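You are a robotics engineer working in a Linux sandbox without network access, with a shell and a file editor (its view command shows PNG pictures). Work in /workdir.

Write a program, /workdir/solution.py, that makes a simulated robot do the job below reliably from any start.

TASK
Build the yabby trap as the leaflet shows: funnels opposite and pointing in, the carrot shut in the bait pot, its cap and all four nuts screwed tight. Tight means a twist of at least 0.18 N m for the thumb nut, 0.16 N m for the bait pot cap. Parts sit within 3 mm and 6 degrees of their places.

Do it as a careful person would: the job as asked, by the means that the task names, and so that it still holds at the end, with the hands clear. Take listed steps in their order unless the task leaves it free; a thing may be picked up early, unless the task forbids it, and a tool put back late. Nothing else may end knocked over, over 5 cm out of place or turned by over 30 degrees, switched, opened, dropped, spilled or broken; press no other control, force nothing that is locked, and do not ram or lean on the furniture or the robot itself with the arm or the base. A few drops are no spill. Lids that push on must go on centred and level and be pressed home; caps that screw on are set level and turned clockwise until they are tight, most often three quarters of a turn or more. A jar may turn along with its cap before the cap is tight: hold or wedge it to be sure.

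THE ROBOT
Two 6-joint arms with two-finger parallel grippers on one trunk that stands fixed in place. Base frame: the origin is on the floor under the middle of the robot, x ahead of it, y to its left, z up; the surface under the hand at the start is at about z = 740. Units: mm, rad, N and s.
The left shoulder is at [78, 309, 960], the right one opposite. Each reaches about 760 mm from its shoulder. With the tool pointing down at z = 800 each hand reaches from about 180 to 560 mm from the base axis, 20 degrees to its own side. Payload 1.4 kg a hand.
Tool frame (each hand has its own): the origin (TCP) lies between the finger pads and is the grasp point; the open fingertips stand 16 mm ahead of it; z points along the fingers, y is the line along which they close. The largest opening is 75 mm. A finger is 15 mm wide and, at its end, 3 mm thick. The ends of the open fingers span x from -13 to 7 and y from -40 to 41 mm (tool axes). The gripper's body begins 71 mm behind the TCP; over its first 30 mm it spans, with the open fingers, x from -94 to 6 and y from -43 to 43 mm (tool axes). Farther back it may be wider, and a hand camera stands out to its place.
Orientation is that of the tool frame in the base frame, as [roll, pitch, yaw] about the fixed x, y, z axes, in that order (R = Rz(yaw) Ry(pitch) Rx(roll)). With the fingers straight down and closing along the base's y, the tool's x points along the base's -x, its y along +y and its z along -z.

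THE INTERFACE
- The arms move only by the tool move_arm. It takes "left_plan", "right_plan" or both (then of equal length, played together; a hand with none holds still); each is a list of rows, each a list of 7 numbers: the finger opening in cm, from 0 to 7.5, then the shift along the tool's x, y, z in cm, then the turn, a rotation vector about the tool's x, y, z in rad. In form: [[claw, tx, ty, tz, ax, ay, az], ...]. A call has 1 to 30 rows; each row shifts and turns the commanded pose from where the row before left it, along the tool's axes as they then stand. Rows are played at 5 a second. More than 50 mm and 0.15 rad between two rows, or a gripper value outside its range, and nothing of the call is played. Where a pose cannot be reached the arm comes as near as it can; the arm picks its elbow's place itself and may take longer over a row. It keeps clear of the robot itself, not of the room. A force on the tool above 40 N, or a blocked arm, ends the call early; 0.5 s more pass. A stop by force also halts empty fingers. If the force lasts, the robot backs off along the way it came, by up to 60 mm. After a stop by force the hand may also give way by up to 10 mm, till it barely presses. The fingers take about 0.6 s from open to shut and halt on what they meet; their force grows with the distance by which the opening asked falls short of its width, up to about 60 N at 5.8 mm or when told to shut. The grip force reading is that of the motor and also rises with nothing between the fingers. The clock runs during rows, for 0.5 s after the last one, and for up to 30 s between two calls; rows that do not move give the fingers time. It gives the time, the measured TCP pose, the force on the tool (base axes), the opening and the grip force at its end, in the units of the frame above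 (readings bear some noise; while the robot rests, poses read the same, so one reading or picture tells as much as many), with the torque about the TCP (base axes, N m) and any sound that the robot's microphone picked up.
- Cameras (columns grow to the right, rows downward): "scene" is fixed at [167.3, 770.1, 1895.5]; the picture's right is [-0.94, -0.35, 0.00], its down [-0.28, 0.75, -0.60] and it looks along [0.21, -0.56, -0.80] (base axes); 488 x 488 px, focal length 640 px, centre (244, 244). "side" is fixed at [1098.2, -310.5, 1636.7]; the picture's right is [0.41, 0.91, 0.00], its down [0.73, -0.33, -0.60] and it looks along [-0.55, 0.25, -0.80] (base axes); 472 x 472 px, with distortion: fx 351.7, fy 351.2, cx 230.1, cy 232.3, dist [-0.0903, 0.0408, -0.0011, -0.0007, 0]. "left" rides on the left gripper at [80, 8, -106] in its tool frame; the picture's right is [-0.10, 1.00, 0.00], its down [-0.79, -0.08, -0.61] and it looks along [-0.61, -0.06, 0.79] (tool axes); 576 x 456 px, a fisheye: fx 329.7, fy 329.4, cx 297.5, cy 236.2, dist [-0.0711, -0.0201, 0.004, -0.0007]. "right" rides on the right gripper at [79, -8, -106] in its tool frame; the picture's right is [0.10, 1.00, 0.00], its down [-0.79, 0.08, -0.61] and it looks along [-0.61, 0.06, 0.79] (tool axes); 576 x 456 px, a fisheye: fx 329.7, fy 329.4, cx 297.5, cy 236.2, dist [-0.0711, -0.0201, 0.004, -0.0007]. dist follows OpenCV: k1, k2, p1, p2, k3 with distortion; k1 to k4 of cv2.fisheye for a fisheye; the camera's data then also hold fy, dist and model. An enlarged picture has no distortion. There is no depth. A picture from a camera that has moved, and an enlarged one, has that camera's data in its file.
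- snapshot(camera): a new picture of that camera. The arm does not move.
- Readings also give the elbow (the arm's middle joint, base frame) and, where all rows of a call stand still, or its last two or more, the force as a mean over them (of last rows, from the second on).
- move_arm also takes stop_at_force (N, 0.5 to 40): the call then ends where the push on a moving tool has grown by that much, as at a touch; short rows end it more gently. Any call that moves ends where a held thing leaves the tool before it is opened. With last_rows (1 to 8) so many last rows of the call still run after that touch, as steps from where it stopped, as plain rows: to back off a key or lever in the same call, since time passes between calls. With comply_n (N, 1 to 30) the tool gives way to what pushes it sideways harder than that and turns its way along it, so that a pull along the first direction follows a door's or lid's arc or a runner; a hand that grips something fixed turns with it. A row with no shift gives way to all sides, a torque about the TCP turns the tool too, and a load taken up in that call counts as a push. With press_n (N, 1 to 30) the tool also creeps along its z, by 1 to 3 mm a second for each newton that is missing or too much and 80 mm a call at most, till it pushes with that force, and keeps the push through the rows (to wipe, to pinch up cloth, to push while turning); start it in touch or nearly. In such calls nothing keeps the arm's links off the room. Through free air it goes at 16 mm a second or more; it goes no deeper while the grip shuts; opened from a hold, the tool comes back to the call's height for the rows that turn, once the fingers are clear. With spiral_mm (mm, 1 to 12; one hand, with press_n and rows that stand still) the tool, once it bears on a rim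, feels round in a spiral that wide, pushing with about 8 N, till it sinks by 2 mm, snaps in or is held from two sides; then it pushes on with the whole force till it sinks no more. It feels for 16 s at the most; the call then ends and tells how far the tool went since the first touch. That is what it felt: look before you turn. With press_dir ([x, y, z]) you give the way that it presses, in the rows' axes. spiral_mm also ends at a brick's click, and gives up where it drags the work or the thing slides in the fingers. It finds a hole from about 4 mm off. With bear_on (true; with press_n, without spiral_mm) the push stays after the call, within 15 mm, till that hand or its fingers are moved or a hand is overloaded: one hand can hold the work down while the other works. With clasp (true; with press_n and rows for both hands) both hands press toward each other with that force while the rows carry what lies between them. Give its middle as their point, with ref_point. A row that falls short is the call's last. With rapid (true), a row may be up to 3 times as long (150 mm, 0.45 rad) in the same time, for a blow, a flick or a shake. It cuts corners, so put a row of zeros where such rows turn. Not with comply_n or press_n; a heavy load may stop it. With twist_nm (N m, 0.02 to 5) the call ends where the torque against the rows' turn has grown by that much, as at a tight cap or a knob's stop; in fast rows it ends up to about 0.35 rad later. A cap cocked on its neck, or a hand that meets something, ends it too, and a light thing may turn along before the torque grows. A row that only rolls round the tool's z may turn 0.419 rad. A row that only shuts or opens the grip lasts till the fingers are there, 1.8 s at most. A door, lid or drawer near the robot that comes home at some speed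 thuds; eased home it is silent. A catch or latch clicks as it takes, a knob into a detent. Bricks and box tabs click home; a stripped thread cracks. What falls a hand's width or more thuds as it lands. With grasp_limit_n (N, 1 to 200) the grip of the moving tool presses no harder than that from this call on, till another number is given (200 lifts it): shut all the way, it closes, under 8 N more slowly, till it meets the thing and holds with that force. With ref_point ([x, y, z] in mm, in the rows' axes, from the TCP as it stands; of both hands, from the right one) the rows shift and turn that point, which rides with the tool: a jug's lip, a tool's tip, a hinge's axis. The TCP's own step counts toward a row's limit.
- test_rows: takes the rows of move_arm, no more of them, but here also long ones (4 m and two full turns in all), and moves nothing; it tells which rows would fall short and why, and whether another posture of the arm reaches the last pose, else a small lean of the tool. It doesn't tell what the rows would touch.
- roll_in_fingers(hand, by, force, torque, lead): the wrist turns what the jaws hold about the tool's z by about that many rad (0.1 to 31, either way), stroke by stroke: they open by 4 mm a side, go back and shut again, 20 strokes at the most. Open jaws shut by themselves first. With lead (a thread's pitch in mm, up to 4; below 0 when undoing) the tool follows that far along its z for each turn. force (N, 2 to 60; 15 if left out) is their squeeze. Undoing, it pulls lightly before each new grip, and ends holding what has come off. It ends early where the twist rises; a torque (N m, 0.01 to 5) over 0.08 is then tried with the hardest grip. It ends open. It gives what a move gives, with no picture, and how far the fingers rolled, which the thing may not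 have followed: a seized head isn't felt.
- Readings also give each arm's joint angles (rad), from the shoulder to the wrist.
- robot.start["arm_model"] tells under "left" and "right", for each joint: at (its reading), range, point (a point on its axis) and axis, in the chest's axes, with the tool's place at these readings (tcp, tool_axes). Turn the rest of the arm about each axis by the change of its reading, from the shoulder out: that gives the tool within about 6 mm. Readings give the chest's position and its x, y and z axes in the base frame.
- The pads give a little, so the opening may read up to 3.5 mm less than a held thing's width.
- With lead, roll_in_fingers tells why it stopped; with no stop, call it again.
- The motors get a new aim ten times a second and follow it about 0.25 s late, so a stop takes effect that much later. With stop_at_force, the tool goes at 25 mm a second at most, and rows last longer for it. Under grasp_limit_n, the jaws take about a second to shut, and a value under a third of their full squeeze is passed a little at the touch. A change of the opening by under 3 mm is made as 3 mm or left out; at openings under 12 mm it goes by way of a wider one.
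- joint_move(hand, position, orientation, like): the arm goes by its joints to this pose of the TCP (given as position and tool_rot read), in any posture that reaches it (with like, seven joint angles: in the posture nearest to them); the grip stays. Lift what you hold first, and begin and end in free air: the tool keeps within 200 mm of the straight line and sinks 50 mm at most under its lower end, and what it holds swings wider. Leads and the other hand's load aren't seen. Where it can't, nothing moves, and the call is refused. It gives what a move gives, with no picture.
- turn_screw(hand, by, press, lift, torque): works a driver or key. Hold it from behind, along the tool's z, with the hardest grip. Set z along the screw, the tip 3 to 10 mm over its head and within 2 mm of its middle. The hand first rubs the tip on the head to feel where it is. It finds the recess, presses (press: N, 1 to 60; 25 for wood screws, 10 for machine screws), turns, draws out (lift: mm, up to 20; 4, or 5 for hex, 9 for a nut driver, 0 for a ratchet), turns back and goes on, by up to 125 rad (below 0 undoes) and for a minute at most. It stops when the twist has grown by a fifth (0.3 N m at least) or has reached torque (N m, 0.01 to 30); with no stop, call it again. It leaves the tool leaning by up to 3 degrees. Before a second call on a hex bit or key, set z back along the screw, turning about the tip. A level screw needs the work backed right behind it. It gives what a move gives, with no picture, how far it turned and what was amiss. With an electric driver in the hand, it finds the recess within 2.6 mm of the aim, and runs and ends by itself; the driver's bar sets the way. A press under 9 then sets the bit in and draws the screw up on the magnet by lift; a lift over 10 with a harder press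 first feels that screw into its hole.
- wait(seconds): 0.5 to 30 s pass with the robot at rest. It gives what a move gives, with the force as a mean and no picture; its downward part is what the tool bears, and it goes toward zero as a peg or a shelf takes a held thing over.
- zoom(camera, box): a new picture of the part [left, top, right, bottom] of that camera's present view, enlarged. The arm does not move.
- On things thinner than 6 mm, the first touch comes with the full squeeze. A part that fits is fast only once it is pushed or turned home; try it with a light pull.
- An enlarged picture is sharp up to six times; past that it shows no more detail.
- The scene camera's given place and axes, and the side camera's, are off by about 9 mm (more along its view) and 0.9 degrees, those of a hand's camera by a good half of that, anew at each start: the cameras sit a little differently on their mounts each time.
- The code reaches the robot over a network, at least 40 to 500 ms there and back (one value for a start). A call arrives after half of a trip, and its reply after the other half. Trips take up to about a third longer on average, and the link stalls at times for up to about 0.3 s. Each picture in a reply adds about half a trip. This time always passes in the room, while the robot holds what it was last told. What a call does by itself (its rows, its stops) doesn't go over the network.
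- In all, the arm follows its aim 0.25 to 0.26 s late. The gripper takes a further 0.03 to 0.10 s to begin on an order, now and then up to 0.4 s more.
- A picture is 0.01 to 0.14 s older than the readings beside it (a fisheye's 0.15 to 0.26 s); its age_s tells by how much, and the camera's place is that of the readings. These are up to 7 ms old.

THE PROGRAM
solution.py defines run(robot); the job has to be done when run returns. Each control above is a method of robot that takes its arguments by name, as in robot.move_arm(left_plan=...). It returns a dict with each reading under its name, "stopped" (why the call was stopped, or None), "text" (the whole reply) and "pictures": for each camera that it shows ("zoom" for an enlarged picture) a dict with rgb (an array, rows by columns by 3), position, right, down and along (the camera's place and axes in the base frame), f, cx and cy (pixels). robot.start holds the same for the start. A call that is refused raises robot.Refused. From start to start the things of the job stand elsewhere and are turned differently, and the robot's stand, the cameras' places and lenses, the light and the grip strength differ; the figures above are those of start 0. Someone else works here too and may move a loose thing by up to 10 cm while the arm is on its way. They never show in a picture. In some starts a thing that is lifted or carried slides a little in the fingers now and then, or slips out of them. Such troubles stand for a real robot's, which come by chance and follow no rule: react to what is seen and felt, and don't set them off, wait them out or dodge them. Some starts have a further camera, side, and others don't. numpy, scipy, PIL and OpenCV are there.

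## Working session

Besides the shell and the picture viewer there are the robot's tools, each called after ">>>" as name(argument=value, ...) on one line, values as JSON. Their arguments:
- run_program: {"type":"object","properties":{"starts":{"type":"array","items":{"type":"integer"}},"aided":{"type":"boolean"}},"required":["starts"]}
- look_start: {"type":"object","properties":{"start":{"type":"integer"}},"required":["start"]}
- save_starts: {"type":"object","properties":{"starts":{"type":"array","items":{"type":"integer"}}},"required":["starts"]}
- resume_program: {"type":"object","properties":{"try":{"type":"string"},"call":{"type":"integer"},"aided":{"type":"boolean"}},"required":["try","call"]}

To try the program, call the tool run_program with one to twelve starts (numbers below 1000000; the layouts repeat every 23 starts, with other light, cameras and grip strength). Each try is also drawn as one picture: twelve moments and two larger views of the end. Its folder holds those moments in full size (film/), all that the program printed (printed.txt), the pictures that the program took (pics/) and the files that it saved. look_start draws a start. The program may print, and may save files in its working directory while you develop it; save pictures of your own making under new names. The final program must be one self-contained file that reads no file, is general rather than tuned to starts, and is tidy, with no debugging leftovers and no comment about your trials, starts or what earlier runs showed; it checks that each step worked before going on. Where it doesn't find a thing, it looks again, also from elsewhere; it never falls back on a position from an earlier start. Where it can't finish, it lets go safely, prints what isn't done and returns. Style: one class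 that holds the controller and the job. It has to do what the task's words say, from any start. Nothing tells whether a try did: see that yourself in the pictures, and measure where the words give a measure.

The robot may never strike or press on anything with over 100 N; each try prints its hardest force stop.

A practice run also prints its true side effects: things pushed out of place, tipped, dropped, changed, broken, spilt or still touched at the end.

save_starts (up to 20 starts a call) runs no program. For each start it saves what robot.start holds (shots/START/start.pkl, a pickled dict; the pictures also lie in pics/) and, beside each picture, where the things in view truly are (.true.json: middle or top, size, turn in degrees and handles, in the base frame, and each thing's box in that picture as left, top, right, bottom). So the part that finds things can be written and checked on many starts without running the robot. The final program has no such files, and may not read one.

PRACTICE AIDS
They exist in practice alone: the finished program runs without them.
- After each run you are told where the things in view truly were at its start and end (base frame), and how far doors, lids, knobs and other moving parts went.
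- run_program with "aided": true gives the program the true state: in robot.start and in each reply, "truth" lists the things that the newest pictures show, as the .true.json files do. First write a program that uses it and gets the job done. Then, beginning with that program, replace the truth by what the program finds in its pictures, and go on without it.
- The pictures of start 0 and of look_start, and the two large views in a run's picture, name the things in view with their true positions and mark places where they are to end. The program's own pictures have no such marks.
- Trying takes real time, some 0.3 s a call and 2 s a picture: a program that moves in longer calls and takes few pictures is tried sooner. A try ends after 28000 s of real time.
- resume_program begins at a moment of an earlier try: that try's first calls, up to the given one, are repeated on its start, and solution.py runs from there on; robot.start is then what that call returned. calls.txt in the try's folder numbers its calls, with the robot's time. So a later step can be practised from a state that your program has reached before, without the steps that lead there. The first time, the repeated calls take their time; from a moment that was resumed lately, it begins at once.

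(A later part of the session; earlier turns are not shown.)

```bash
cd /workdir; cat src/c_core.py
```

```text
# ------------------------------------------------------------------ the job

class Setback(Exception):
    """A step did not work."""


class TrapBuilder:
    """The controller of the two arms, what it believes about the room, and the job."""

    def __init__(self, robot):
        self.robot = robot
        self.reply = robot.start
        self.random = np.random.default_rng(1)
        self.covariance = np.zeros((0, 0))
        self.bodies, self.arms, self.cameras, self.parts = [], {}, {}, []
        self.lenses = pictures = robot.start["pictures"]
        trunk = self.add("frame", None, shift(60, 0, 960), [0.02, 0.025, 1e-4, 2, 2, 2])
        for hand, side in SIDE.items():
            joints = self.read_joints(hand)
            arm = SimpleNamespace(joints=joints, aim=joints.copy(), in_step=False, claw=75.0, gap=75.0, load=None, hold=None,
                                  way=np.zeros(6), sag=np.zeros(6), errors=JOINT_ERRORS.copy(),
                                  index=self.extend(JOINT_SPREADS.ravel()),
                                  mount=inverse(links(hand, joints)[6]) @ camera_pose(pictures[hand]))
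            arm.root = self.add("frame", trunk, shift(0, 300 * side), [0.006, 0.006, 1e-4, 2.5, 2.5, 2])
            arm.tool = self.add("fingers", hand, np.eye(4), [0.002] * 3 + [1.0, 1.0, 1.5])
            self.arms[hand] = arm
            self.cameras[hand] = self.add("camera", arm.tool, arm.mount, [0.007] * 3 + [3.2, 3.2, 5.6])
        for name in set(pictures) - set(SIDE):
            self.cameras[name] = self.add("camera", None, camera_pose(pictures[name]), [0.012] * 3 + [7, 7, 14])

    # -------------------------------------------------------------- what is believed

    def extend(self, sigmas):
        """Adds states to the filter and gives their indices."""
        size = len(self.covariance)
        self.covariance = np.pad(self.covariance, (0, len(sigmas)))
        self.covariance[size:, size:] = np.diag(np.square(sigmas))
        return slice(size, size + len(sigmas))

    def add(self, kind, parent, local, sigmas):
        """A new body; its parent is another body, a hand's name or, for the room, None."""
        body = SimpleNamespace(kind=kind, parent=parent, local=local, index=self.extend(sigmas),
                               shape=SHAPES.get(kind), done=False)
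        self.bodies.append(body)
        if kind not in ("camera", "fingers", "frame"):
            self.parts.append(body)
        return body

    def rebase(self, body, parent, local, sigmas, about=np.eye(4)):
        """Believes a body anew; the sigmas hold in the axes given as a pose in the body."""
        body.parent, body.local = parent, local
        self.covariance[body.index, :] = self.covariance[:, body.index] = 0
        self.loosen(body, sigmas, about)

    def loosen(self, body, sigmas, about=np.eye(4)):
        root = adjoint(about) * sigmas
        self.covariance[body.index, body.index] += root @ root.T

    def error_terms(self, hand, joints, way):
        """What each row of JOINT_ERRORS is multiplied by (last two axes)."""
        torque = own_weight(hand, links(hand, joints))
        return np.stack(np.broadcast_arrays(1.0, 1.0, torque, way, np.tanh(torque / 0.05)), -2)

    def joint_errors(self, hand, joints, way):
        """True minus read joint angles."""
        return (self.error_terms(hand, joints, way) * self.arms[hand].errors).sum(-2)

    def true_joints(self, hand):
        arm = self.arms[hand]
        return arm.joints + self.joint_errors(hand, arm.joints, arm.way)

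    def stand(self, hand):
        """Takes poses from an arm's own reckoning into the room."""
        return self.pose(self.arms[hand].root) @ shift(-60, -300 * SIDE[hand], -960)

    def pose(self, body):
        if body is None:
            return np.eye(4)
        if isinstance(body, str):
            return self.stand(body) @ links(body, self.true_joints(body))[6]
        return self.pose(body.parent) @ body.local

    def tool(self, hand):
        return self.pose(self.arms[hand].tool)

    def rates(self, body):
        """The twist of a body (room's axes) for a change of each state."""
        if body is None:
            return np.zeros((6, len(self.covariance)))
        if isinstance(body, str):
            arm = self.arms[body]
            rates = self.rates(arm.root)
            twists = adjoint(self.stand(body)) @ joint_twists(body, links(body, self.true_joints(body)))
            rates[:, arm.index] = np.hstack([twists * term for term in self.error_terms(body, arm.joints, arm.way)])
            return rates
        rates = self.rates(body.parent)
        rates[:, body.index] += adjoint(self.pose(body))
        return rates

    def relation(self, observer, body):
        """A body's pose from an observer, and its twist (own axes) for a change of each state."""
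        pose = self.pose(body)
        return inverse(self.pose(observer)) @ pose, adjoint(inverse(pose)) @ (self.rates(body) - self.rates(observer))

    def correct(self, change):
        for arm in self.arms.values():
            arm.errors = arm.errors + change[arm.index].reshape(-1, 6)
        for body in self.bodies:
            body.local = body.local @ motion(change[body.index])

    def learn(self, observer, body, seen, information):
        """An iterated Kalman update by a measured pose of a body from an observer."""
        floor = np.diag([0.0015 ** 2] * 3 + [0.12 ** 2] * 3)
        information = np.linalg.solve(np.eye(6) + information @ floor, information)
        total = np.zeros(len(self.covariance))
        for _ in range(3):
            pose, rates = self.relation(observer, body)
            shared = self.covariance @ rates.T
            gain = shared @ np.linalg.solve(np.eye(6) + information @ rates @ shared, information)
            change = gain @ (twist(inverse(pose) @ seen) + rates @ total) - total
            self.correct(change)
            total += change
        self.covariance -= gain @ shared.T
        self.covariance = (self.covariance + self.covariance.T) / 2

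    def solids(self, leave_out=()):
        """The solids of the robot's shelf and of all parts."""
        solids = list(SHELF)
        for part in self.parts:
            if not any(part is other for other in leave_out):
                pose = self.pose(part)
                solids += [(pose @ solid, half) for solid, half in part.shape.solids]
        return solids

    def balls(self, hand, joints, tool_balls):
        return carry_balls(self.stand(hand), arm_balls(hand, joints, tool_balls))

    # -------------------------------------------------------------- seeing

    def picture(self, camera, box=None):
        if box is None:
            picture = self.robot.snapshot(camera=camera)["pictures"][camera]
        else:
            picture = self.robot.zoom(camera=camera, box=[float(edge) for edge in box])["pictures"]["zoom"]
        if camera in SIDE:
            self.note_joints(camera, solve(camera, camera_pose(picture) @ inverse(self.arms[camera].mount))[0])
        return dict(picture, camera=camera)

    def close_up(self, camera, points, border=10.0):
        """A picture that is enlarged to points in the room, with a border in mm."""
        lens = self.lenses[camera]
        points = carry(inverse(self.pose(self.cameras[camera])), points)
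        size = np.array(lens["rgb"].shape[1::-1])
        pixels = project(lens, points).clip(0, size)
        scale = lens["f"] / length(points).min()
        side = max(np.ptp(pixels, axis=0).max() + 2 * border * scale, size[0] * scale / 5, size[0] / 6)
        if side > 0.8 * size.min():
            return self.picture(camera)
        corner = ((pixels.min(0) + pixels.max(0) - side) / 2).clip(0, size - side)
        return self.picture(camera, np.r_[corner, corner + side])

    def scenery(self, camera, body, eye):
        """What may hide a body from a camera at a pose, in that camera's axes."""
        to_camera = inverse(eye)
        if body.kind == "fingers":
            return SimpleNamespace(solids=[], balls=np.zeros((0, 4)))
        balls = []
        for hand, arm in self.arms.items():
            in_tool = hand_balls(hand, arm.gap)
            if hand == camera:
                balls.append(carry_balls(inverse(self.cameras[hand].local), in_tool[:-len(CAMERA)]) + [0, 0, 0, 0.5])
            else:
                in_room = self.balls(hand, self.true_joints(hand), carry_balls(arm.tool.local, in_tool))
                balls.append(carry_balls(to_camera, in_room) + [0, 0, 0, 2])
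        return SimpleNamespace(solids=[(to_camera @ pose, half) for pose, half in self.solids([body])],
                               balls=np.vstack(balls))

    def insight(self, hand, tool, body):
        """How much a picture that a hand takes at a pose would tell about a body."""
        eye = tool @ self.cameras[hand].local
        pose = inverse(eye) @ self.pose(body)
        sample = edge_points(self.lenses[hand], body.shape, pose, self.scenery(hand, body, eye), 12.0)
        _, normals, rates, _ = edge_pixels(self.lenses[hand], pose, sample)
        across = np.einsum("ni,nij->nj", normals, rates) * [0.01, 0.01, 0.01, 1, 1, 1]
        return np.linalg.slogdet(np.eye(6) + across.T @ across)[1]

    def measure(self, picture, body, least=0.45):
        """Fits a body to a picture and, where it matches, learns from that."""
        camera = self.cameras[picture["camera"]]
        expected, rates = self.relation(camera, body)
        spread = rates @ self.covariance @ rates.T + np.diag([1e-4 ** 2] * 3 + [0.02 ** 2] * 3)
        fit = fit_edges(picture, body.shape, expected, spread, self.scenery(picture["camera"], body, self.pose(camera)))
        if fit is None or fit.match < least or fit.surprise > 6:
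            return None
        self.learn(camera, body, fit.seen, fit.information)
        return fit

    def outline(self, body):
        return carry(self.pose(body), body.shape.edges[:, :2].reshape(-1, 3))

    # -------------------------------------------------------------- moving

    def read_joints(self, hand):
        roll, pitch, yaw = self.reply[hand + "_tool_rot"]
        read = shift(*self.reply[hand + "_position"]) @ spin(2, yaw) @ spin(1, pitch) @ spin(0, roll)
        return solve(hand, read)[0]

    def note_joints(self, hand, joints):
        """Takes a new reading; the farther the joints have turned, the less is known of their play."""
        arm = self.arms[hand]
        travel = np.maximum(np.abs(joints - arm.joints) - 0.001, 0)
        arm.way = np.clip(arm.way + np.sign(joints - arm.joints) * travel / 0.002, -1, 1)
        kept = np.exp(-travel.sum() / 2 - np.minimum(travel, 0.01) * 20)
        play = np.arange(arm.index.start + 6, arm.index.start + 12)
        arm.errors[1] *= kept
        self.covariance[play, :] *= kept[:, None]
        self.covariance[:, play] *= kept
        self.covariance[play, play] += (1 - kept ** 2) * PLAY ** 2
        arm.joints = joints

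    def call(self, control, **arguments):
        self.reply = getattr(self.robot, control)(**arguments)
        for hand, arm in self.arms.items():
            self.note_joints(hand, self.read_joints(hand))
            arm.gap = self.reply[hand + "_finger_gap"]
        return self.reply["stopped"]

    def play(self, hand, aims, **options):
        """Commands a series of joint angles, one a row; gives the reason if it was stopped."""
        arm = self.arms[hand]
        aims = np.clip(aims, LOWEST - [0, 0, 0.1, 0, 0, 0], HIGHEST)
        fine = [arm.aim]
        for aim in aims:
            step = twist(inverse(links(hand, fine[-1])[6]) @ links(hand, aim)[6])
            count = int(max(length(step[:3]) / 0.13, length(step[3:]) / 44)) + 1
            fine += list(np.linspace(fine[-1], aim, count + 1)[1:])
        poses = links(hand, fine)[6]
        steps = [twist(step) for step in inverse(poses[:-1]) @ poses[1:]]
        rows = [[float(value) for value in (arm.claw / 10, *step[3:] / 10, *step[:3])] for step in steps]
        for first in range(0, len(rows), 30):
            stopped = self.call("move_arm", **{hand + "_plan": rows[first:first + 30]}, **options)
            arm.aim = fine[min(first + 30, len(rows))]
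            if stopped:
                arm.aim, arm.in_step = arm.joints.copy(), False
                return stopped
        return None

    def get_in_step(self, hand):
        """In free air, gives the arm its aim as a whole pose, so that both sides agree on it again."""
        arm = self.arms[hand]
        if not arm.in_step:
            aim = links(hand, arm.aim)[6]
            angles = [math.atan2(aim[2, 1], aim[2, 2]), -math.asin(aim[2, 0]), heading(aim)]
            try:
                arm.in_step = not self.call("joint_move", hand=hand, position=aim[:3, 3].tolist(), orientation=angles)
            except self.robot.Refused:
                arm.in_step = False

    def giving(self, hand, joints, force, point):
        """How far the joints give way when a point of the tool presses with a force."""
        frames = links(hand, joints)
        rates = point_rates(joint_twists(hand, frames), carry(frames[6], [point])[..., 0, :])
        return (np.asarray(force, float)[..., None] * rates).sum(-2) / STIFFNESS

    def holding(self, hand, joints):
        """How far the aim has to lie ahead of joints that stand still with their load."""
        arm = self.arms[hand]
        if arm.load is None:
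            return arm.sag
        centre = carry(arm.load.local, [arm.load.shape.balls[:, :3].mean(0)])[0]
        return arm.sag + self.giving(hand, joints, (0, 0, arm.load.shape.weight), centre)

    def follow(self, hand, path, rest=1, free=True, push=0.0, **options):
        """Follows true joint angles, commanding ahead by the joints' friction, the load and a push."""
        arm, path = self.arms[hand], np.array(path)
        ways, way, turned = [], np.zeros(6), self.true_joints(hand)
        for joints in path:
            moving = np.abs(joints - turned) > 0.002
            way, turned = np.where(moving, np.sign(joints - turned), way), np.where(moving, joints, turned)
            ways.append(way)
        ways = np.array(ways)
        path = path - self.joint_errors(hand, path, np.where(ways == 0, arm.way, ways))
        aims = path + ways * FRICTION_LAG + self.holding(hand, path) + push
        last_turn = np.array([np.r_[0, np.flatnonzero(column != column[-1])][-1] for column in ways.T])
        far = np.abs(path[-1] - np.vstack([arm.joints, path[1:]])[last_turn, range(6)]) > 0.02
        stopped = self.play(hand, np.vstack([aims] + [aims[-1]] * rest), **options)
        if not stopped:
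            arm.way = np.where(far, way, arm.way)
            if free:
                arm.sag = arm.sag + 0.3 * far * np.clip(path[-1] - arm.joints, -0.03, 0.03)
        return stopped

    def reach(self, hand, tool):
        """True joint angles for tool pose(s), and their distance from the limits."""
        return solve(hand, inverse(self.stand(hand)) @ tool @ inverse(self.arms[hand].tool.local))

    def slide(self, hand, goal, step=12.0, **options):
        """Moves the tool on a straight line."""
        start = self.tool(hand)
        way = twist(inverse(start) @ goal)
        steps = int(max(length(way[3:]) / step, length(way[:3]) * 200 / step)) + 1
        return self.follow(hand, self.reach(hand, between(start, goal, steps))[0], **options)

    def grip(self, hand, claw, rows=2, **options):
        self.arms[hand].claw = claw
        return self.play(hand, [self.arms[hand].aim] * rows, **options)

    def room_check(self, hand, leave_out=(), gap=None, loaded=True, alone=False):
        """A function that gives the room round the arm and its load for joint angles."""
        arm, other = self.arms[hand], OTHER[hand]
        gap = arm.gap if gap is None else gap
        load = np.zeros((0, 4))
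        if arm.load is not None and loaded:
            load = carry_balls(arm.load.local, arm.load.shape.balls)
        fine = carry_balls(arm.tool.local, np.vstack([hand_balls(hand, gap), load]))
        rough = np.vstack([rough_hand_balls(hand, gap), load[::4]])
        solids = self.solids([*leave_out, arm.load])
        neighbour = self.balls(other, self.true_joints(other), rough_hand_balls(other, self.arms[other].gap))

        def room(joints):
            own = self.balls(hand, joints, fine)
            least = np.minimum(room_between(solids, own), (own[..., 2] - own[..., 3]).min(-1) - TABLE)
            return least if alone else np.minimum(least, room_to_balls(neighbour, self.balls(hand, joints, rough)))
        return room

    def route(self, hand, goal):
        """Corners of a free way in joint space (a lazily checked road map), or None."""
        room, ends = self.room_check(hand), np.array([self.true_joints(hand), goal])
        at_ends = room(ends)

        def free(start, end, wanted):
            points = np.linspace(start, end, int(length((end - start) * LEVERS) / 16) + 3)
            needed = (at_ends - 1 + 0.12 * length((points[:, None] - ends) * LEVERS)).min(1)
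            return (room(points) >= np.minimum(needed, wanted)).all()

        for wanted in (28, 20, 12):
            if free(*ends, wanted):
                return ends
            nodes = ends[0] + (ends[1] - ends[0]) * self.random.uniform(-0.1, 1.1, (80, 1))
            scatter = self.random.normal([0, -0.25, 0, 0, 0, 0], [0.2, 0.25, 0.3, 0.35, 0.25, 0.3], (80, 6))
            nodes = (nodes + scatter * self.random.uniform(0.3, 1.2, (80, 1))).clip(LOWEST + 0.1, HIGHEST - 0.05)
            nodes = np.vstack([ends, nodes[room(nodes) > wanted]])
            cost, checked = length((nodes[:, None] - nodes) * LEVERS) + 40, set()
            for _ in range(70):
                before, way = dijkstra(cost, indices=1, return_predecessors=True)[1], [0]
                while way[-1] > 1 or len(way) == 1:
                    way.append(before[way[-1]])
                if way[-1] < 0:
                    break
                for edge in set(zip(way, way[1:])) - checked:
                    if not free(*nodes[list(edge)], wanted):
                        cost[edge] = cost[edge[::-1]] = 0
                        break
                    checked.add(edge)
                else:
                    return nodes[way]
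        return None

    def travel(self, hand, goal):
        """Moves the tool to a pose by a free way; tells whether it got there."""
        self.get_in_step(hand)
        joints, margin = self.reach(hand, goal)
        corners = self.route(hand, joints) if margin > 0 else None
        if corners is None:
            return False
        path = []
        for start, end in zip(corners, corners[1:]):
            tools = links(hand, np.linspace(start, end, 8))[6]
            way = np.sum([length(twist(step).reshape(2, 3)) for step in inverse(tools[:-1]) @ tools[1:]], 0)
            parts = np.linspace(0, 1, int(max(way[0] / 0.1, way[1] / 30)) + 4)[1:]
            path += list(start + (end - start) * (parts - 0.11 * np.sin(2 * PI * parts))[:, None])
        return not self.follow(hand, path)

    def viewpoints(self, hand, target, distances):
        """Free tool poses, drawn at random, from which a hand's camera has a point in the clear part of its picture."""
        lows, highs = np.transpose([distances, (0.1, 1.35), (-2.6, 2.6), (-0.7, 0.7), (-0.4, 0.4), (0.15, 0.5)])
        distance, slope, bearing, roll, aside, ahead = self.random.uniform(lows, highs, (12000, 6)).T
        eyes = shift(*target) @ spin(2, bearing) @ spin(1, slope) @ shift(-distance) @ spin(0, roll) @ spin(2, aside)
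        tools = eyes @ spin(1, ahead - PI / 2) @ DOWN @ shift(*-self.arms[hand].mount[:3, 3])
        joints, margin = self.reach(hand, tools)
        good = np.flatnonzero((margin > 0.1) & (np.abs(joints[:, 4] - PI / 2) < 0.8))[:400]
        good = good[self.room_check(hand, gap=75)(joints[good]) > 20]
        return tools[good], joints[good]
```

```bash
cd /workdir; cat src/d_handle.py; cat tools/dev.py; cat tools/build.sh
```

```text
    # -------------------------------------------------------------- handling parts

    def rest(self, hand):
        return self.travel(hand, shift(255, 390 * SIDE[hand], 1010) @ spin(1, -0.15) @ DOWN)

    def make_way(self, hand, tools):
        """Sends the other arm to rest if it stands near the hand's coming poses."""
        other = OTHER[hand]
        coming = self.balls(hand, self.reach(hand, np.array(tools))[0], rough_hand_balls(hand, 75))
        standing = self.balls(other, self.true_joints(other), rough_hand_balls(other, 75))
        if self.arms[other].load is None and room_to_balls(standing, coming).min() < 50:
            self.rest(other)

    def go(self, hand, goal, *then):
        """Travels to a pose, with the other arm out of the way."""
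        self.make_way(hand, [goal, *then])
        if not (self.travel(hand, goal) or self.rest(OTHER[hand]) and self.travel(hand, goal)):
            raise Setback(f"the {hand} arm found no way")

    def ease(self, hand, tools):
        """How comfortable the worst of a series of tool poses (first axis) is; negative if out of reach."""
        return np.minimum(self.reach(hand, tools)[1].min(0), 0.45)

    @staticmethod
    def stages(hold, tool):
        """The tool's poses for taking a part: near it, on it and lifted."""
        return np.array([tool @ shift(z=-BACK_OFF), tool, shift(z=hold.lift) @ tool])

    def choose_grasp(self, part, hold, goals, rise, hands=SIDE):
        """The best hand, grasp and goal for taking a part to one of some goals, or None."""
        taking = self.pose(part) @ hold.grasps
        placing = np.array(goals)[:, None] @ hold.grasps
        options = []
        for hand in hands:
            at_part = self.ease(hand, self.stages(hold, taking))
            at_goal = self.ease(hand, np.array([placing, shift(z=rise) @ placing]))
            cost = hold.costs + 0.05 / (at_part + 0.03) + 0.1 / (at_goal + 0.03)
            cost += 0.1 * np.abs(self.reach(hand, placing)[0][..., 5]) + 0.1 * np.abs(self.reach(hand, taking)[0][..., 5])
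            good = (at_part > 0.03) & (at_goal > 0.06)
            options += [(cost[goal, grasp], hand, goal, grasp) for goal, grasp in np.argwhere(good)]
        rooms = {hand: self.room_check(hand, [part], hold.opening, alone=True) for hand in hands}
        known, best = {}, (np.inf, None)
        for cost, hand, goal, grasp in sorted(options)[:400]:
            if cost > best[0]:
                break
            if (hand, grasp) not in known:
                tools = np.vstack([self.stages(hold, taking[grasp]), [taking[grasp] @ shift(z=-BACK_OFF / 2)]])
                known[hand, grasp] = rooms[hand](self.reach(hand, tools)[0]).min()
            if known[hand, grasp] > 1:
                tools = np.array([placing[goal, grasp], shift(z=rise) @ placing[goal, grasp]])
                room = min(known[hand, grasp], rooms[hand](self.reach(hand, tools)[0]).min())
                if room > 1 and cost + 2 / room < best[0]:
                    best = cost + 2 / room, SimpleNamespace(hand=hand, hold=hold, grasp=hold.grasps[grasp], goal=goal)
        return best[1]

    def settle(self, hand, goal, within=1.2, tries=2):
        """Slides to a pose until the pads stand there."""
        for _ in range(tries):
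            self.slide(hand, goal)
            if length(carry(self.tool(hand), PAD) - carry(goal, PAD))[0] < within:
                break

    def see(self, hand, part):
        """Measures a part in a close picture of it."""
        return self.measure(self.close_up(hand, self.outline(part)), part)

    def take(self, part, choice):
        """Closes a hand on a part, after a look from near it and another from between the fingers."""
        hand, hold, grasp = choice.hand, choice.hold, choice.grasp
        arm = self.arms[hand]
        arm.claw = hold.opening
        self.go(hand, *self.stages(hold, self.pose(part) @ grasp))
        for _ in range(3):
            if not self.see(hand, part):
                raise Setback(f"the {part.kind} is not where it was")
            off = twist(inverse(self.tool(hand)) @ self.pose(part) @ grasp)
            if length(off[3:] / [3, 2, 3]) < 1:
                break
            self.settle(hand, self.pose(part) @ grasp, 2)
        self.grip(hand, 0.0, grasp_limit_n=hold.squeeze)
        if abs(arm.gap - hold.width) > min(4, 0.6 * hold.width):
            raise Setback(f"the fingers missed the {part.kind}")
        off = twist(inverse(self.tool(hand)) @ self.pose(part) @ grasp) * [0, 1, 0, 1, 0, 1]
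        local = motion(off) @ inverse(grasp)
        self.rebase(part, arm.tool, local, [0.012, 0.025, 0.012, 1.2, 0.5, 1.2], inverse(local) @ shift(*PAD[0]))
        arm.load, arm.hold = part, hold

    def pick(self, part, choice):
        self.take(part, choice)
        self.slide(choice.hand, shift(z=choice.hold.lift) @ self.tool(choice.hand))

    def release(self, hand):
        """Stops pressing, opens the fingers and backs off."""
        arm = self.arms[hand]
        self.slide(hand, self.tool(hand), free=False, rest=0)
        arm.load = None
        self.grip(hand, arm.hold.opening, grasp_limit_n=200)
        self.slide(hand, self.tool(hand) @ shift(z=-BACK_OFF), step=18, rest=0)

    def leave_on_table(self, hand, doubt):
        """Lets go of a load that stands on the table, and measures it there."""
        part = self.arms[hand].load
        pose, turn = self.pose(part), 1e-4 if part.kind in ROUND else doubt / 100
        self.rebase(part, None, on_table(*pose[:2, 3], heading(pose)), [1e-4, 1e-4, turn, doubt, doubt, 0.05])
        self.release(hand)
        return self.see(hand, part)

    def drag(self, part, choice, goal, friction):
        """Draws a part over the table to a goal."""
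        hand = choice.hand
        self.take(part, choice)
        for _ in range(3):
            way = (goal @ choice.grasp - self.tool(hand))[:3, 3] * [1, 1, 0]
            if length(way) < 6:
                break
            path = self.reach(hand, between(self.tool(hand), goal @ choice.grasp, int(length(way) / 8) + 4))[0]
            pull = friction * ramp(np.arange(len(path)), -1, 2)[:, None] * way / length(way)
            self.follow(hand, path, free=False, push=self.giving(hand, path, pull, PAD[0]))
            self.show(hand, 'drag')
        self.leave_on_table(hand, 8)

    def hand_over(self, part, goals, rise):
        """Turns a wall round by passing it from hand to hand over the trap; gives the second hand's choice."""
        give, take = HOLDS["give wall"], HOLDS["take wall"]
        x, y, yaw = (grid.ravel() for grid in np.meshgrid(np.arange(200, 420, 30), np.arange(-150, 151, 30), ALL_ROUND))
        stations, options = shift(x, y, TABLE + ROD_TOP + 25) @ spin(2, yaw), []
        for giver, way in itertools.product(SIDE, (0, 1)):
            first, second = give.grasps[way], take.grasps[1 - way]
            at_station = np.minimum(self.ease(giver, self.stages(take, stations @ first)),
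                                    self.ease(OTHER[giver], self.stages(take, stations @ second)))
            at_goal = self.ease(OTHER[giver], np.array([goals, shift(z=rise) @ goals]) @ second)
            station = np.argmax(at_station - 0.1 * np.abs(self.reach(giver, stations @ first)[0][:, 5])
                                - 0.1 * np.abs(self.reach(OTHER[giver], stations @ second)[0][:, 5]))
            least = min(self.ease(giver, self.stages(give, self.pose(part) @ first)), at_station[station], at_goal.max())
            options.append((least, giver, way, station, at_goal.argmax()))
        least, giver, way, station, goal = max(options)
        print('hand over', options, stations[station][:3, 3], heading(stations[station]))
        if least < 0.03:
            raise Setback(f"the {part.kind} cannot be handed over")
        self.pick(part, SimpleNamespace(hand=giver, hold=give, grasp=give.grasps[way]))
        self.go(giver, self.holding_at(giver, stations[station]))
        choice = SimpleNamespace(hand=OTHER[giver], hold=take, grasp=take.grasps[1 - way], goal=goal)
        if self.view(choice.hand, [part], self.outline(part).mean(0), (200, 300)):
            self.see(choice.hand, part)
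        self.take(part, choice)
        self.release(giver)
        return choice

    def holding_at(self, hand, pose):
        """The tool's pose that puts its load at a pose."""
        return pose @ inverse(self.arms[hand].load.local)

    def misses(self, part, goal):
        """How far the leading points of a part are from their places at a goal."""
        return carry(self.pose(part), part.shape.leading) - carry(goal, part.shape.leading)

    def light_push(self, hand, point):
        """The force that lets a point of the tool sink clearly when nothing bears it."""
        turning = self.giving(hand, self.arms[hand].joints, (0, 0, 1), point)
        return np.clip(11 / (turning ** 2 @ STIFFNESS), 2, 5)

    def wiggle(self, hand, goal, radius, swing=0.0, harder=0.0):
        """Circles the load about a pose while pressing it straight down; gives its misses."""
        part, time = self.arms[hand].load, np.linspace(0, 1, 29)[1:] if radius else np.ones(1)
        size = np.minimum(1, np.minimum(4 * time, 3 * (1 - time)))
        across, along = size * np.cos(6 * PI * time), size * np.sin(6 * PI * time)
        sunk = min(self.misses(part, goal)[:, 2].mean(), 0)
        poses = shift(radius * across, radius * along, sunk) @ goal @ spin(2, swing * size * np.sin(10 * PI * time))
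        path, point = self.reach(hand, self.holding_at(hand, poses))[0], part.local[:3, 3]
        forces = (self.light_push(hand, point) + harder) * np.c_[-along / 4, across / 4, -np.ones(len(time))]
        self.follow(hand, path, free=False, push=self.giving(hand, path, forces, point))
        return self.misses(part, goal)

    def view(self, hand, bodies, target, distances, keep_clear=()):
        """Takes a hand's camera to where it learns most about bodies, clear of some poses of the other hand."""
        other = OTHER[hand]
        tools, joints = self.viewpoints(hand, target, distances)
        for tool in keep_clear:
            coming = self.balls(other, self.reach(other, tool)[0], rough_hand_balls(other, 40))
            good = room_to_balls(coming, self.balls(hand, joints, rough_hand_balls(hand, 75))) > 25
            tools, joints = tools[good], joints[good]
        few = self.random.permutation(len(tools))[:45]
        merit = [sum(self.insight(hand, tools[k], body) for body in bodies)
                 - length((joints[k] - self.true_joints(hand)) * LEVERS) / 400 for k in few]
        self.arms[hand].claw = 75.0
        return any(self.travel(hand, tools[k]) for k in few[np.argsort(merit)[::-1][:4]])

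    def aim_at(self, hand, goal, cameras):
        """Measures the load and what is built round its goal."""
        part = self.arms[hand].load
        leading = carry(goal, part.shape.leading)
        around = leading[:, None] + np.array(list(itertools.product((-20, 20), repeat=3)))
        guides = [post for post in self.parts if post.kind == "post" and post.done and "wall" in part.kind
                  and length(leading[:, :2] - self.pose(post)[:2, 3]).min() < 20]
        seen = False
        for camera in cameras:
            self.loosen(part, [0.01, 0.03, 0.01, 1.0, 0.1, 2.0], inverse(part.local) @ shift(*PAD[0]))
            pictures = [self.picture(camera)]
            pictures += [self.close_up(camera, points) for points in around]
            for picture in pictures:
                for body in (self.base, *guides):
                    self.measure(picture, body)
                seen = self.measure(picture, part) or seen
        return seen

    def lower(self, hand, goal):
        """Lets a load that has found its way sink to its goal, in short steps so that it cannot bind hard."""
        part = self.arms[hand].load
        for _ in range(10):
            above = self.misses(part, goal)[:, 2].mean()
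            step = shift(z=max(above - 25, 0)) @ goal
            path = self.reach(hand, self.holding_at(hand, between(shift(z=above) @ goal, step, 3)))[0]
            self.follow(hand, path, free=False, push=self.giving(hand, path, (0, 0, -1.5), part.local[:3, 3]))
            print('  lower', self.misses(part, step).ravel())
            if above < 25:
                break
            if self.misses(part, step)[:, 2].mean() > 5:
                print('  stuck', self.wiggle(hand, step, 1.5).ravel())

    def insert(self, hand, seat, contact):
        """Feels the load into its seat on the base; it first touches at the height of contact."""
        part, cameras = self.arms[hand].load, [hand]
        span = length(part.shape.leading).max()

        def at(height):
            return self.pose(self.base) @ shift(z=height - seat[2, 3]) @ seat

        self.go(hand, self.holding_at(hand, at(contact + 25)), self.holding_at(hand, at(seat[2, 3])))
        if span and self.view(OTHER[hand], (part, self.base), at(contact)[:3, 3], (200, 450),
                                         self.holding_at(hand, np.array([at(contact), at(seat[2, 3])]))):
            cameras.append(OTHER[hand])
        for _ in range(4):
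            self.settle(hand, self.holding_at(hand, at(contact + 11)), 3)
            self.aim_at(hand, at(contact), cameras)
            self.slide(hand, self.holding_at(hand, at(contact - 2)), step=4, free=False)
            print('  landed', self.misses(part, at(contact)).ravel())
            for radius in (0, 2, 3.5, 5):
                miss = self.wiggle(hand, at(contact), radius, 0.7 * radius / span if span else 0)
                print('  wiggle', radius, miss.ravel())
                if miss[:, 2].max() < -4.5:
                    break
            if len(cameras) > 1:
                self.aim_at(hand, at(contact), cameras[1:])
                miss = self.misses(part, at(contact))
                print('  seen', miss.ravel())
            if miss[:, 2].max() < -4.5 and length(miss[:, :2]).max() < 6:
                break
            self.slide(hand, shift(z=12 - miss[:, 2].min()) @ self.tool(hand), step=8, rest=0, free=False)
        else:
            raise Setback(f"the {part.kind} did not go in")
        self.grip(hand, 0.0, grasp_limit_n=14)
        self.lower(hand, at(seat[2, 3]))
        for radius in (0, 1.5, 3):
            miss = self.wiggle(hand, at(seat[2, 3]), radius, 0 if span else 0.02 * radius, 2.0)
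            print('  seat', radius, miss.ravel())
            if miss[:, 2].max() < 2.5:
                break
        self.rebase(part, self.base, seat, [0.004, 0.004, 0.004 if span else 0.03, 0.5, 0.5, 3])
        self.release(hand)

    def turn(self, hand, axis, grasp, yaws, sink=0.0, **options):
        """Turns the tool about an upright axis from one yaw to another while it sinks."""
        parts = np.linspace(0, 1, int(abs(yaws[1] - yaws[0]) / 0.12) + 2)[1:]
        poses = axis @ shift(z=-sink * parts) @ spin(2, yaws[0] + (yaws[1] - yaws[0]) * parts) @ grasp
        return self.follow(hand, self.reach(hand, poses)[0], free=False, **options)

    def sweep(self, hand, axis, grasp):
        """The first and last yaw of the longest clockwise turn that a hand can make about an upright axis."""
        yaws = np.arange(PI, -3 * PI, -0.05)
        good = np.r_[False, self.reach(hand, axis @ spin(2, yaws) @ grasp)[1] > 0.12, False]
        first, last = np.flatnonzero(np.diff(good)).reshape(-1, 2).T
        best = np.argmax(last - first)
        return yaws[first[best]], yaws[last[best] - 1]

    def stands_twist(self, hand):
        """Twists the gripped part clockwise by the wrist's spring; tells whether it stays put under that."""
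        arm = self.arms[hand]
        self.grip(hand, 0.0, grasp_limit_n=200)
        for _ in range(5):
            aim, before = arm.aim.copy(), arm.joints[5]
            aim[5] = before - SIDE[hand] * (TIGHT / STIFFNESS[5] + FRICTION_LAG[5])
            self.play(hand, [aim] * 2)
            self.show(hand, 'twist %.3f' % (arm.joints[5] - before))
            if abs(arm.joints[5] - before) < 0.008:
                return True
        return False

    def screw(self, hand, part, pitch, grip_height):
        """Turns a part that sits on its thread, stroke by stroke, until it is tight."""
        arm, grasp = self.arms[hand], grasps([(0, grip_height, 0)], [0], [0], 0)[0][0]
        first, last = self.sweep(hand, self.pose(part), grasp)
        for _ in range(20):
            self.grip(hand, 0.0, grasp_limit_n=25)
            if abs(arm.gap - arm.hold.width) > 4:
                raise Setback(f"the fingers missed the {part.kind}")
            held = inverse(self.pose(part)) @ self.tool(hand)
            yaw = first + wrap(heading(held @ DOWN) - first)
            off = carry(inverse(grasp) @ spin(2, -yaw) @ held, PAD)[0] - PAD[0]
            wrist = arm.joints[5]
            stopped = self.turn(hand, self.pose(part), grasp @ shift(off[0], 0, off[2]), (yaw, last),
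                                pitch * (yaw - last) / 2 / PI + 1.5, twist_nm=0.2)
            self.show(hand, 'stroke %s z %.1f' % (off, part.local[2, 3])); self.truth(part)
            if stopped and self.stands_twist(hand):
                return
            part.local = part.local @ shift(z=-pitch * abs(arm.joints[5] - wrist) / 2 / PI)
            self.loosen(part, [0, 0, 0, 0, 0, 0.3 * pitch])
            yaw = last + wrap(heading(inverse(self.pose(part)) @ self.tool(hand) @ DOWN) - last - 2) + 2
            self.grip(hand, arm.hold.opening)
            self.turn(hand, self.pose(part) @ shift(z=3), grasp, (yaw, first))
            self.get_in_step(hand)
            picture = self.picture(hand)
            for body in (self.base, *[other for other in self.parts if other.kind == "rim" and other.done]):
                self.measure(picture, body)
            if not self.measure(picture, part):
                raise Setback(f"the {part.kind} is not on its thread")
            self.settle(hand, self.pose(part) @ spin(2, first) @ grasp, 2.5)
        raise Setback(f"the {part.kind} does not get tight")
"""development wrapper: logging, overlays, truth"""
import sys,os,pickle,time,copy
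import trap
from trap import *
np.set_printoptions(precision=2,suppress=True,linewidth=200)
KIND={'yabby trap base':'base','corner post':'post','mesh wall':'mesh wall','funnel wall':'funnel wall','carrot chunk':'carrot','top rim':'rim','thumb nut':'nut','bait pot cap':'cap'}
def overlay(picture,fit,s=1):
    im=np.ascontiguousarray(picture['rgb']).copy()
    if s!=1: im=cv2.resize(im,None,fx=s,fy=s,interpolation=cv2.INTER_CUBIC)
    if fit is not None:
        for u,a in zip(fit.pixels,fit.agrees):
            cv2.circle(im,(int((u[0]+.5)*s*8-4),int((u[1]+.5)*s*8-4)),10,(0,255,0) if a>.4 else (255,0,255),-1,cv2.LINE_AA,3)
    return im
_fit=trap.fit_edges
LAST={}
def logged_fit(picture,model,expected,spread,scenery):
    t=time.time(); fit=_fit(picture,model,expected,spread,scenery); LAST.update(fit=fit,expected=expected,spread=spread,scenery=scenery,t=time.time()-t); return fit
trap.fit_edges=logged_fit
class Dev(TrapBuilder):
    nfit=0; ncall=0; quiet=False; dump=True
    def __init__(s,robot):
        s.moves=[]; super().__init__(robot)
    def call(s,control,**k):
        s.ncall+=1; r=super().call(control,**k)
        if r: print('  STOPPED',control,r)
        return r
    def picture(s,camera,box=None):
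        s.ncall+=1; p=super().picture(camera,box); p['n']=s.ncall; return p
    def play(s,hand,aims,**o):
        a=s.arms[hand]; q0=a.joints.copy(); c0=a.aim.copy(); r=super().play(hand,aims,**o)
        s.moves.append(dict(n=s.ncall,hand=hand,q0=q0,c0=c0,aims=np.array(aims),c=a.aim.copy(),q=a.joints.copy(),load=a.load.kind if a.load else None,F=s.reply[hand+'_force'],T=s.reply[hand+'_ft_torque'],t=s.reply['time']))
        return r
    def measure(s,picture,body,least=0.45,**k):
        r=super().measure(picture,body,least,**k); fit=LAST['fit']; s.nfit+=1
        txt='none' if fit is None else 'match %.2f n %d surprise %.1f stout %.1f move %s'%(fit.match,fit.points,fit.surprise,fit.stout,twist(inverse(LAST['expected'])@fit.pose)*[57.3,57.3,57.3,1,1,1])
        if not s.quiet: print('  fit %d pic %s %s %s %s %s (%.2fs)'%(s.nfit,picture.get('n'),picture['camera'],body.kind,'OK' if r else 'REJECTED',txt,LAST['t']))
        if s.dump:
            os.makedirs('fits',exist_ok=True)
            pic={k:v for k,v in picture.items() if k not in('features','rgb')}; pic['jpg']=cv2.imencode('.png',np.ascontiguousarray(picture['rgb']))[1] if s.dump==2 else cv2.imencode('.jpg',np.ascontiguousarray(picture['rgb']),[1,95,cv2.IMWRITE_JPEG_SAMPLING_FACTOR,cv2.IMWRITE_JPEG_SAMPLING_FACTOR_444])[1]
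            h=picture['camera']
            pickle.dump(dict(pic=pic,kind=body.kind,camera=s.pose(s.cameras[h]),world=s.pose(body),ok=bool(r),q=s.arms[h].joints if h in SIDE else None,way=s.arms[h].way if h in SIDE else None,mount=s.cameras[h].local,**LAST),open('fits/%d.pkl'%s.nfit,'wb'))
        return r
    def follow(s,hand,path,*a,**k):
        r=super().follow(hand,path,*a,**k); e=s.true_joints(hand)-np.array(path)[-1]
        if s.quiet is None: print('  follow #%d'%s.ncall,hand,len(path),'miss',e*1000,'way',s.arms[hand].way,'tip',(links(hand,s.true_joints(hand))[6]-links(hand,np.array(path)[-1])[6])[:3,3])
        return r
    def truth(s,part):
        """true minus believed centre"""
        r=s.robot.snapshot(camera='side'); s.ncall+=1; c=carry(s.pose(part),[(part.shape.edges[:,:2].reshape(-1,3).min(0)+part.shape.edges[:,:2].reshape(-1,3).max(0))/2])[0]
        t=min((t for t in r['truth'] if KIND.get(t['name'])==part.kind),key=lambda t:length(c-t['centre']),default=None)
        if t: print('  TRUTH %s %s yaw %d tilt %d z %s -belief %s (yaw %.1f tilt %.1f)'%(part.kind,[int(v) for v in t['centre']],t['yaw'],t['tilt'],[int(v) for v in t['foot_top_z']],np.round(t['centre']-c,1),np.degrees(heading(s.pose(part))),np.degrees(np.arccos(s.pose(part)[2,2]))))
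    def from_truth(s,truth,sig=6):
        for t in truth:
            k=KIND.get(t['name'])
            if k is None: continue
            c=t['centre']; yaw=np.radians(t['yaw'])
            if 'wall' in k:
                M=shift(c[0],c[1],748)@spin(2,yaw)@shift(0,-9 if k[0]=='f' else 0); s.add(k,None,M,[.03,.004,.02,sig,sig,1])
            else: s.add(k,None,on_table(c[0],c[1],yaw),[1e-4,1e-4,.05 if k in('base','post','rim') else 1e-4,sig,sig,.05])
    def views(s,h,part,n,dist,target=None,box=None,**k):
        c=s.outline(part).mean(0) if target is None else target
        tools,q=s.viewpoints(h,c,(min(dist),max(dist)+10)); used=[]
        for i in range(n):
            if not len(q): return
            d=np.min([length(tools[:,:3,2]-u[:3,2])+length(tools[:,:3,0]-u[:3,0])*.5 for u in used],0) if used else -length(q-s.true_joints(h))
            j=int(np.argmax(d)); used.append(tools[j])
            if not s.travel(h,tools[j]): print('no way'); continue
            s.measure(s.close_up(h,s.outline(part) if box is None else box),part,0.3)
    def refind(s,part):
        r=s.robot.snapshot(camera='scene'); r2=s.robot.snapshot(camera='side'); s.ncall+=2; c=s.pose(part)[:3,3]
        t=min((t for t in r['truth']+r2['truth'] if KIND.get(t['name'])==part.kind),key=lambda t:length(c-t['centre']))
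        s.rebase(part,None,on_table(*t['centre'][:2],np.radians(t['yaw'])),[1e-4,1e-4,.05 if part.kind in('base','post','rim') else 1e-4,3,3,.05])
    def dpick(s,part,goals,rise,hold=None,**k):
        for i in range(2):
            ch=s.choose_grasp(part,HOLDS[hold or part.kind],goals,rise,**k)
            if ch is None: print('no grasp for',part.kind); return
            h=ch.hand
            print('PICK',part.kind,h,'from',s.pose(part)[:2,3],'to',goals[ch.goal][:3,3],'tilt %.0f'%np.degrees(np.arccos(-ch.grasp[2,2])),'at',ch.grasp[:3,3])
            try: s.pick(part,ch); return ch
            except Setback as e:
                print(e); s.grip(h,ch.hold.opening); s.slide(h,s.tool(h)@shift(z=-60)); s.refind(part)
    def of(s,kind): return [p for p in s.parts if p.kind==kind]
    def show(s,h,tag=''):
        a=s.arms[h]; r=s.reply
        print(tag,'#%d'%s.ncall,h[0],'t %.0f'%r['time'],'tcp',np.round(s.tool(h)[:3,3],1),'lag',np.round((a.aim-a.joints)*1000).astype(int),'F',r[h+'_force'],'T',r[h+'_ft_torque'],'gap',r[h+'_finger_gap'],r[h+'_grip_force'],*[l for l in r['text'].split('\n') if not l.startswith(('left','right','chest','time'))])
    def state(s):
        for h,a in s.arms.items(): print(h,'root',twist(shift(-60,-300*SIDE[h],-960)@s.pose(a.root))*[1e3,1e3,1e3,1,1,1],'off',a.errors[0]*1000,'flex',a.errors[2]*1000,'back',a.errors[3]*1000,'sag',a.sag*1000,'tool',twist(a.tool.local)*[1e3,1e3,1e3,1,1,1],'mount',twist(inverse(a.mount)@s.cameras[h].local)*[1e3,1e3,1e3,1,1,1])
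    def save(s,name='state'):
        d={k:v for k,v in s.__dict__.items() if k not in('robot',)}; d['reply']={k:v for k,v in s.reply.items() if k!='pictures'}
        pickle.dump(d,open(name+'.pkl','wb')); print('SAVED',name,'at call',s.ncall)
    @classmethod
    def load(cls,robot,path):
        s=cls.__new__(cls); s.__dict__.update(pickle.load(open(path,'rb'))); s.robot=robot
        if not hasattr(s,'lenses'): s.lenses=pickle.load(open('/workdir/shots/19/start.pkl','rb'))['pictures']
        for b in s.bodies: b.shape=SHAPES.get(b.kind)
        s.base=s.of('base')[0]
        return s
def load_fit(run,n):
    d=pickle.load(open(f'{run}/fits/{n}.pkl','rb')); d['pic']['rgb']=cv2.imdecode(d['pic']['jpg'],1); return d
#!/bin/bash
cd /workdir/src; cat [a-z]_*.py > /workdir/tools/trap.tmp && mv /workdir/tools/trap.tmp /workdir/tools/trap.py
```

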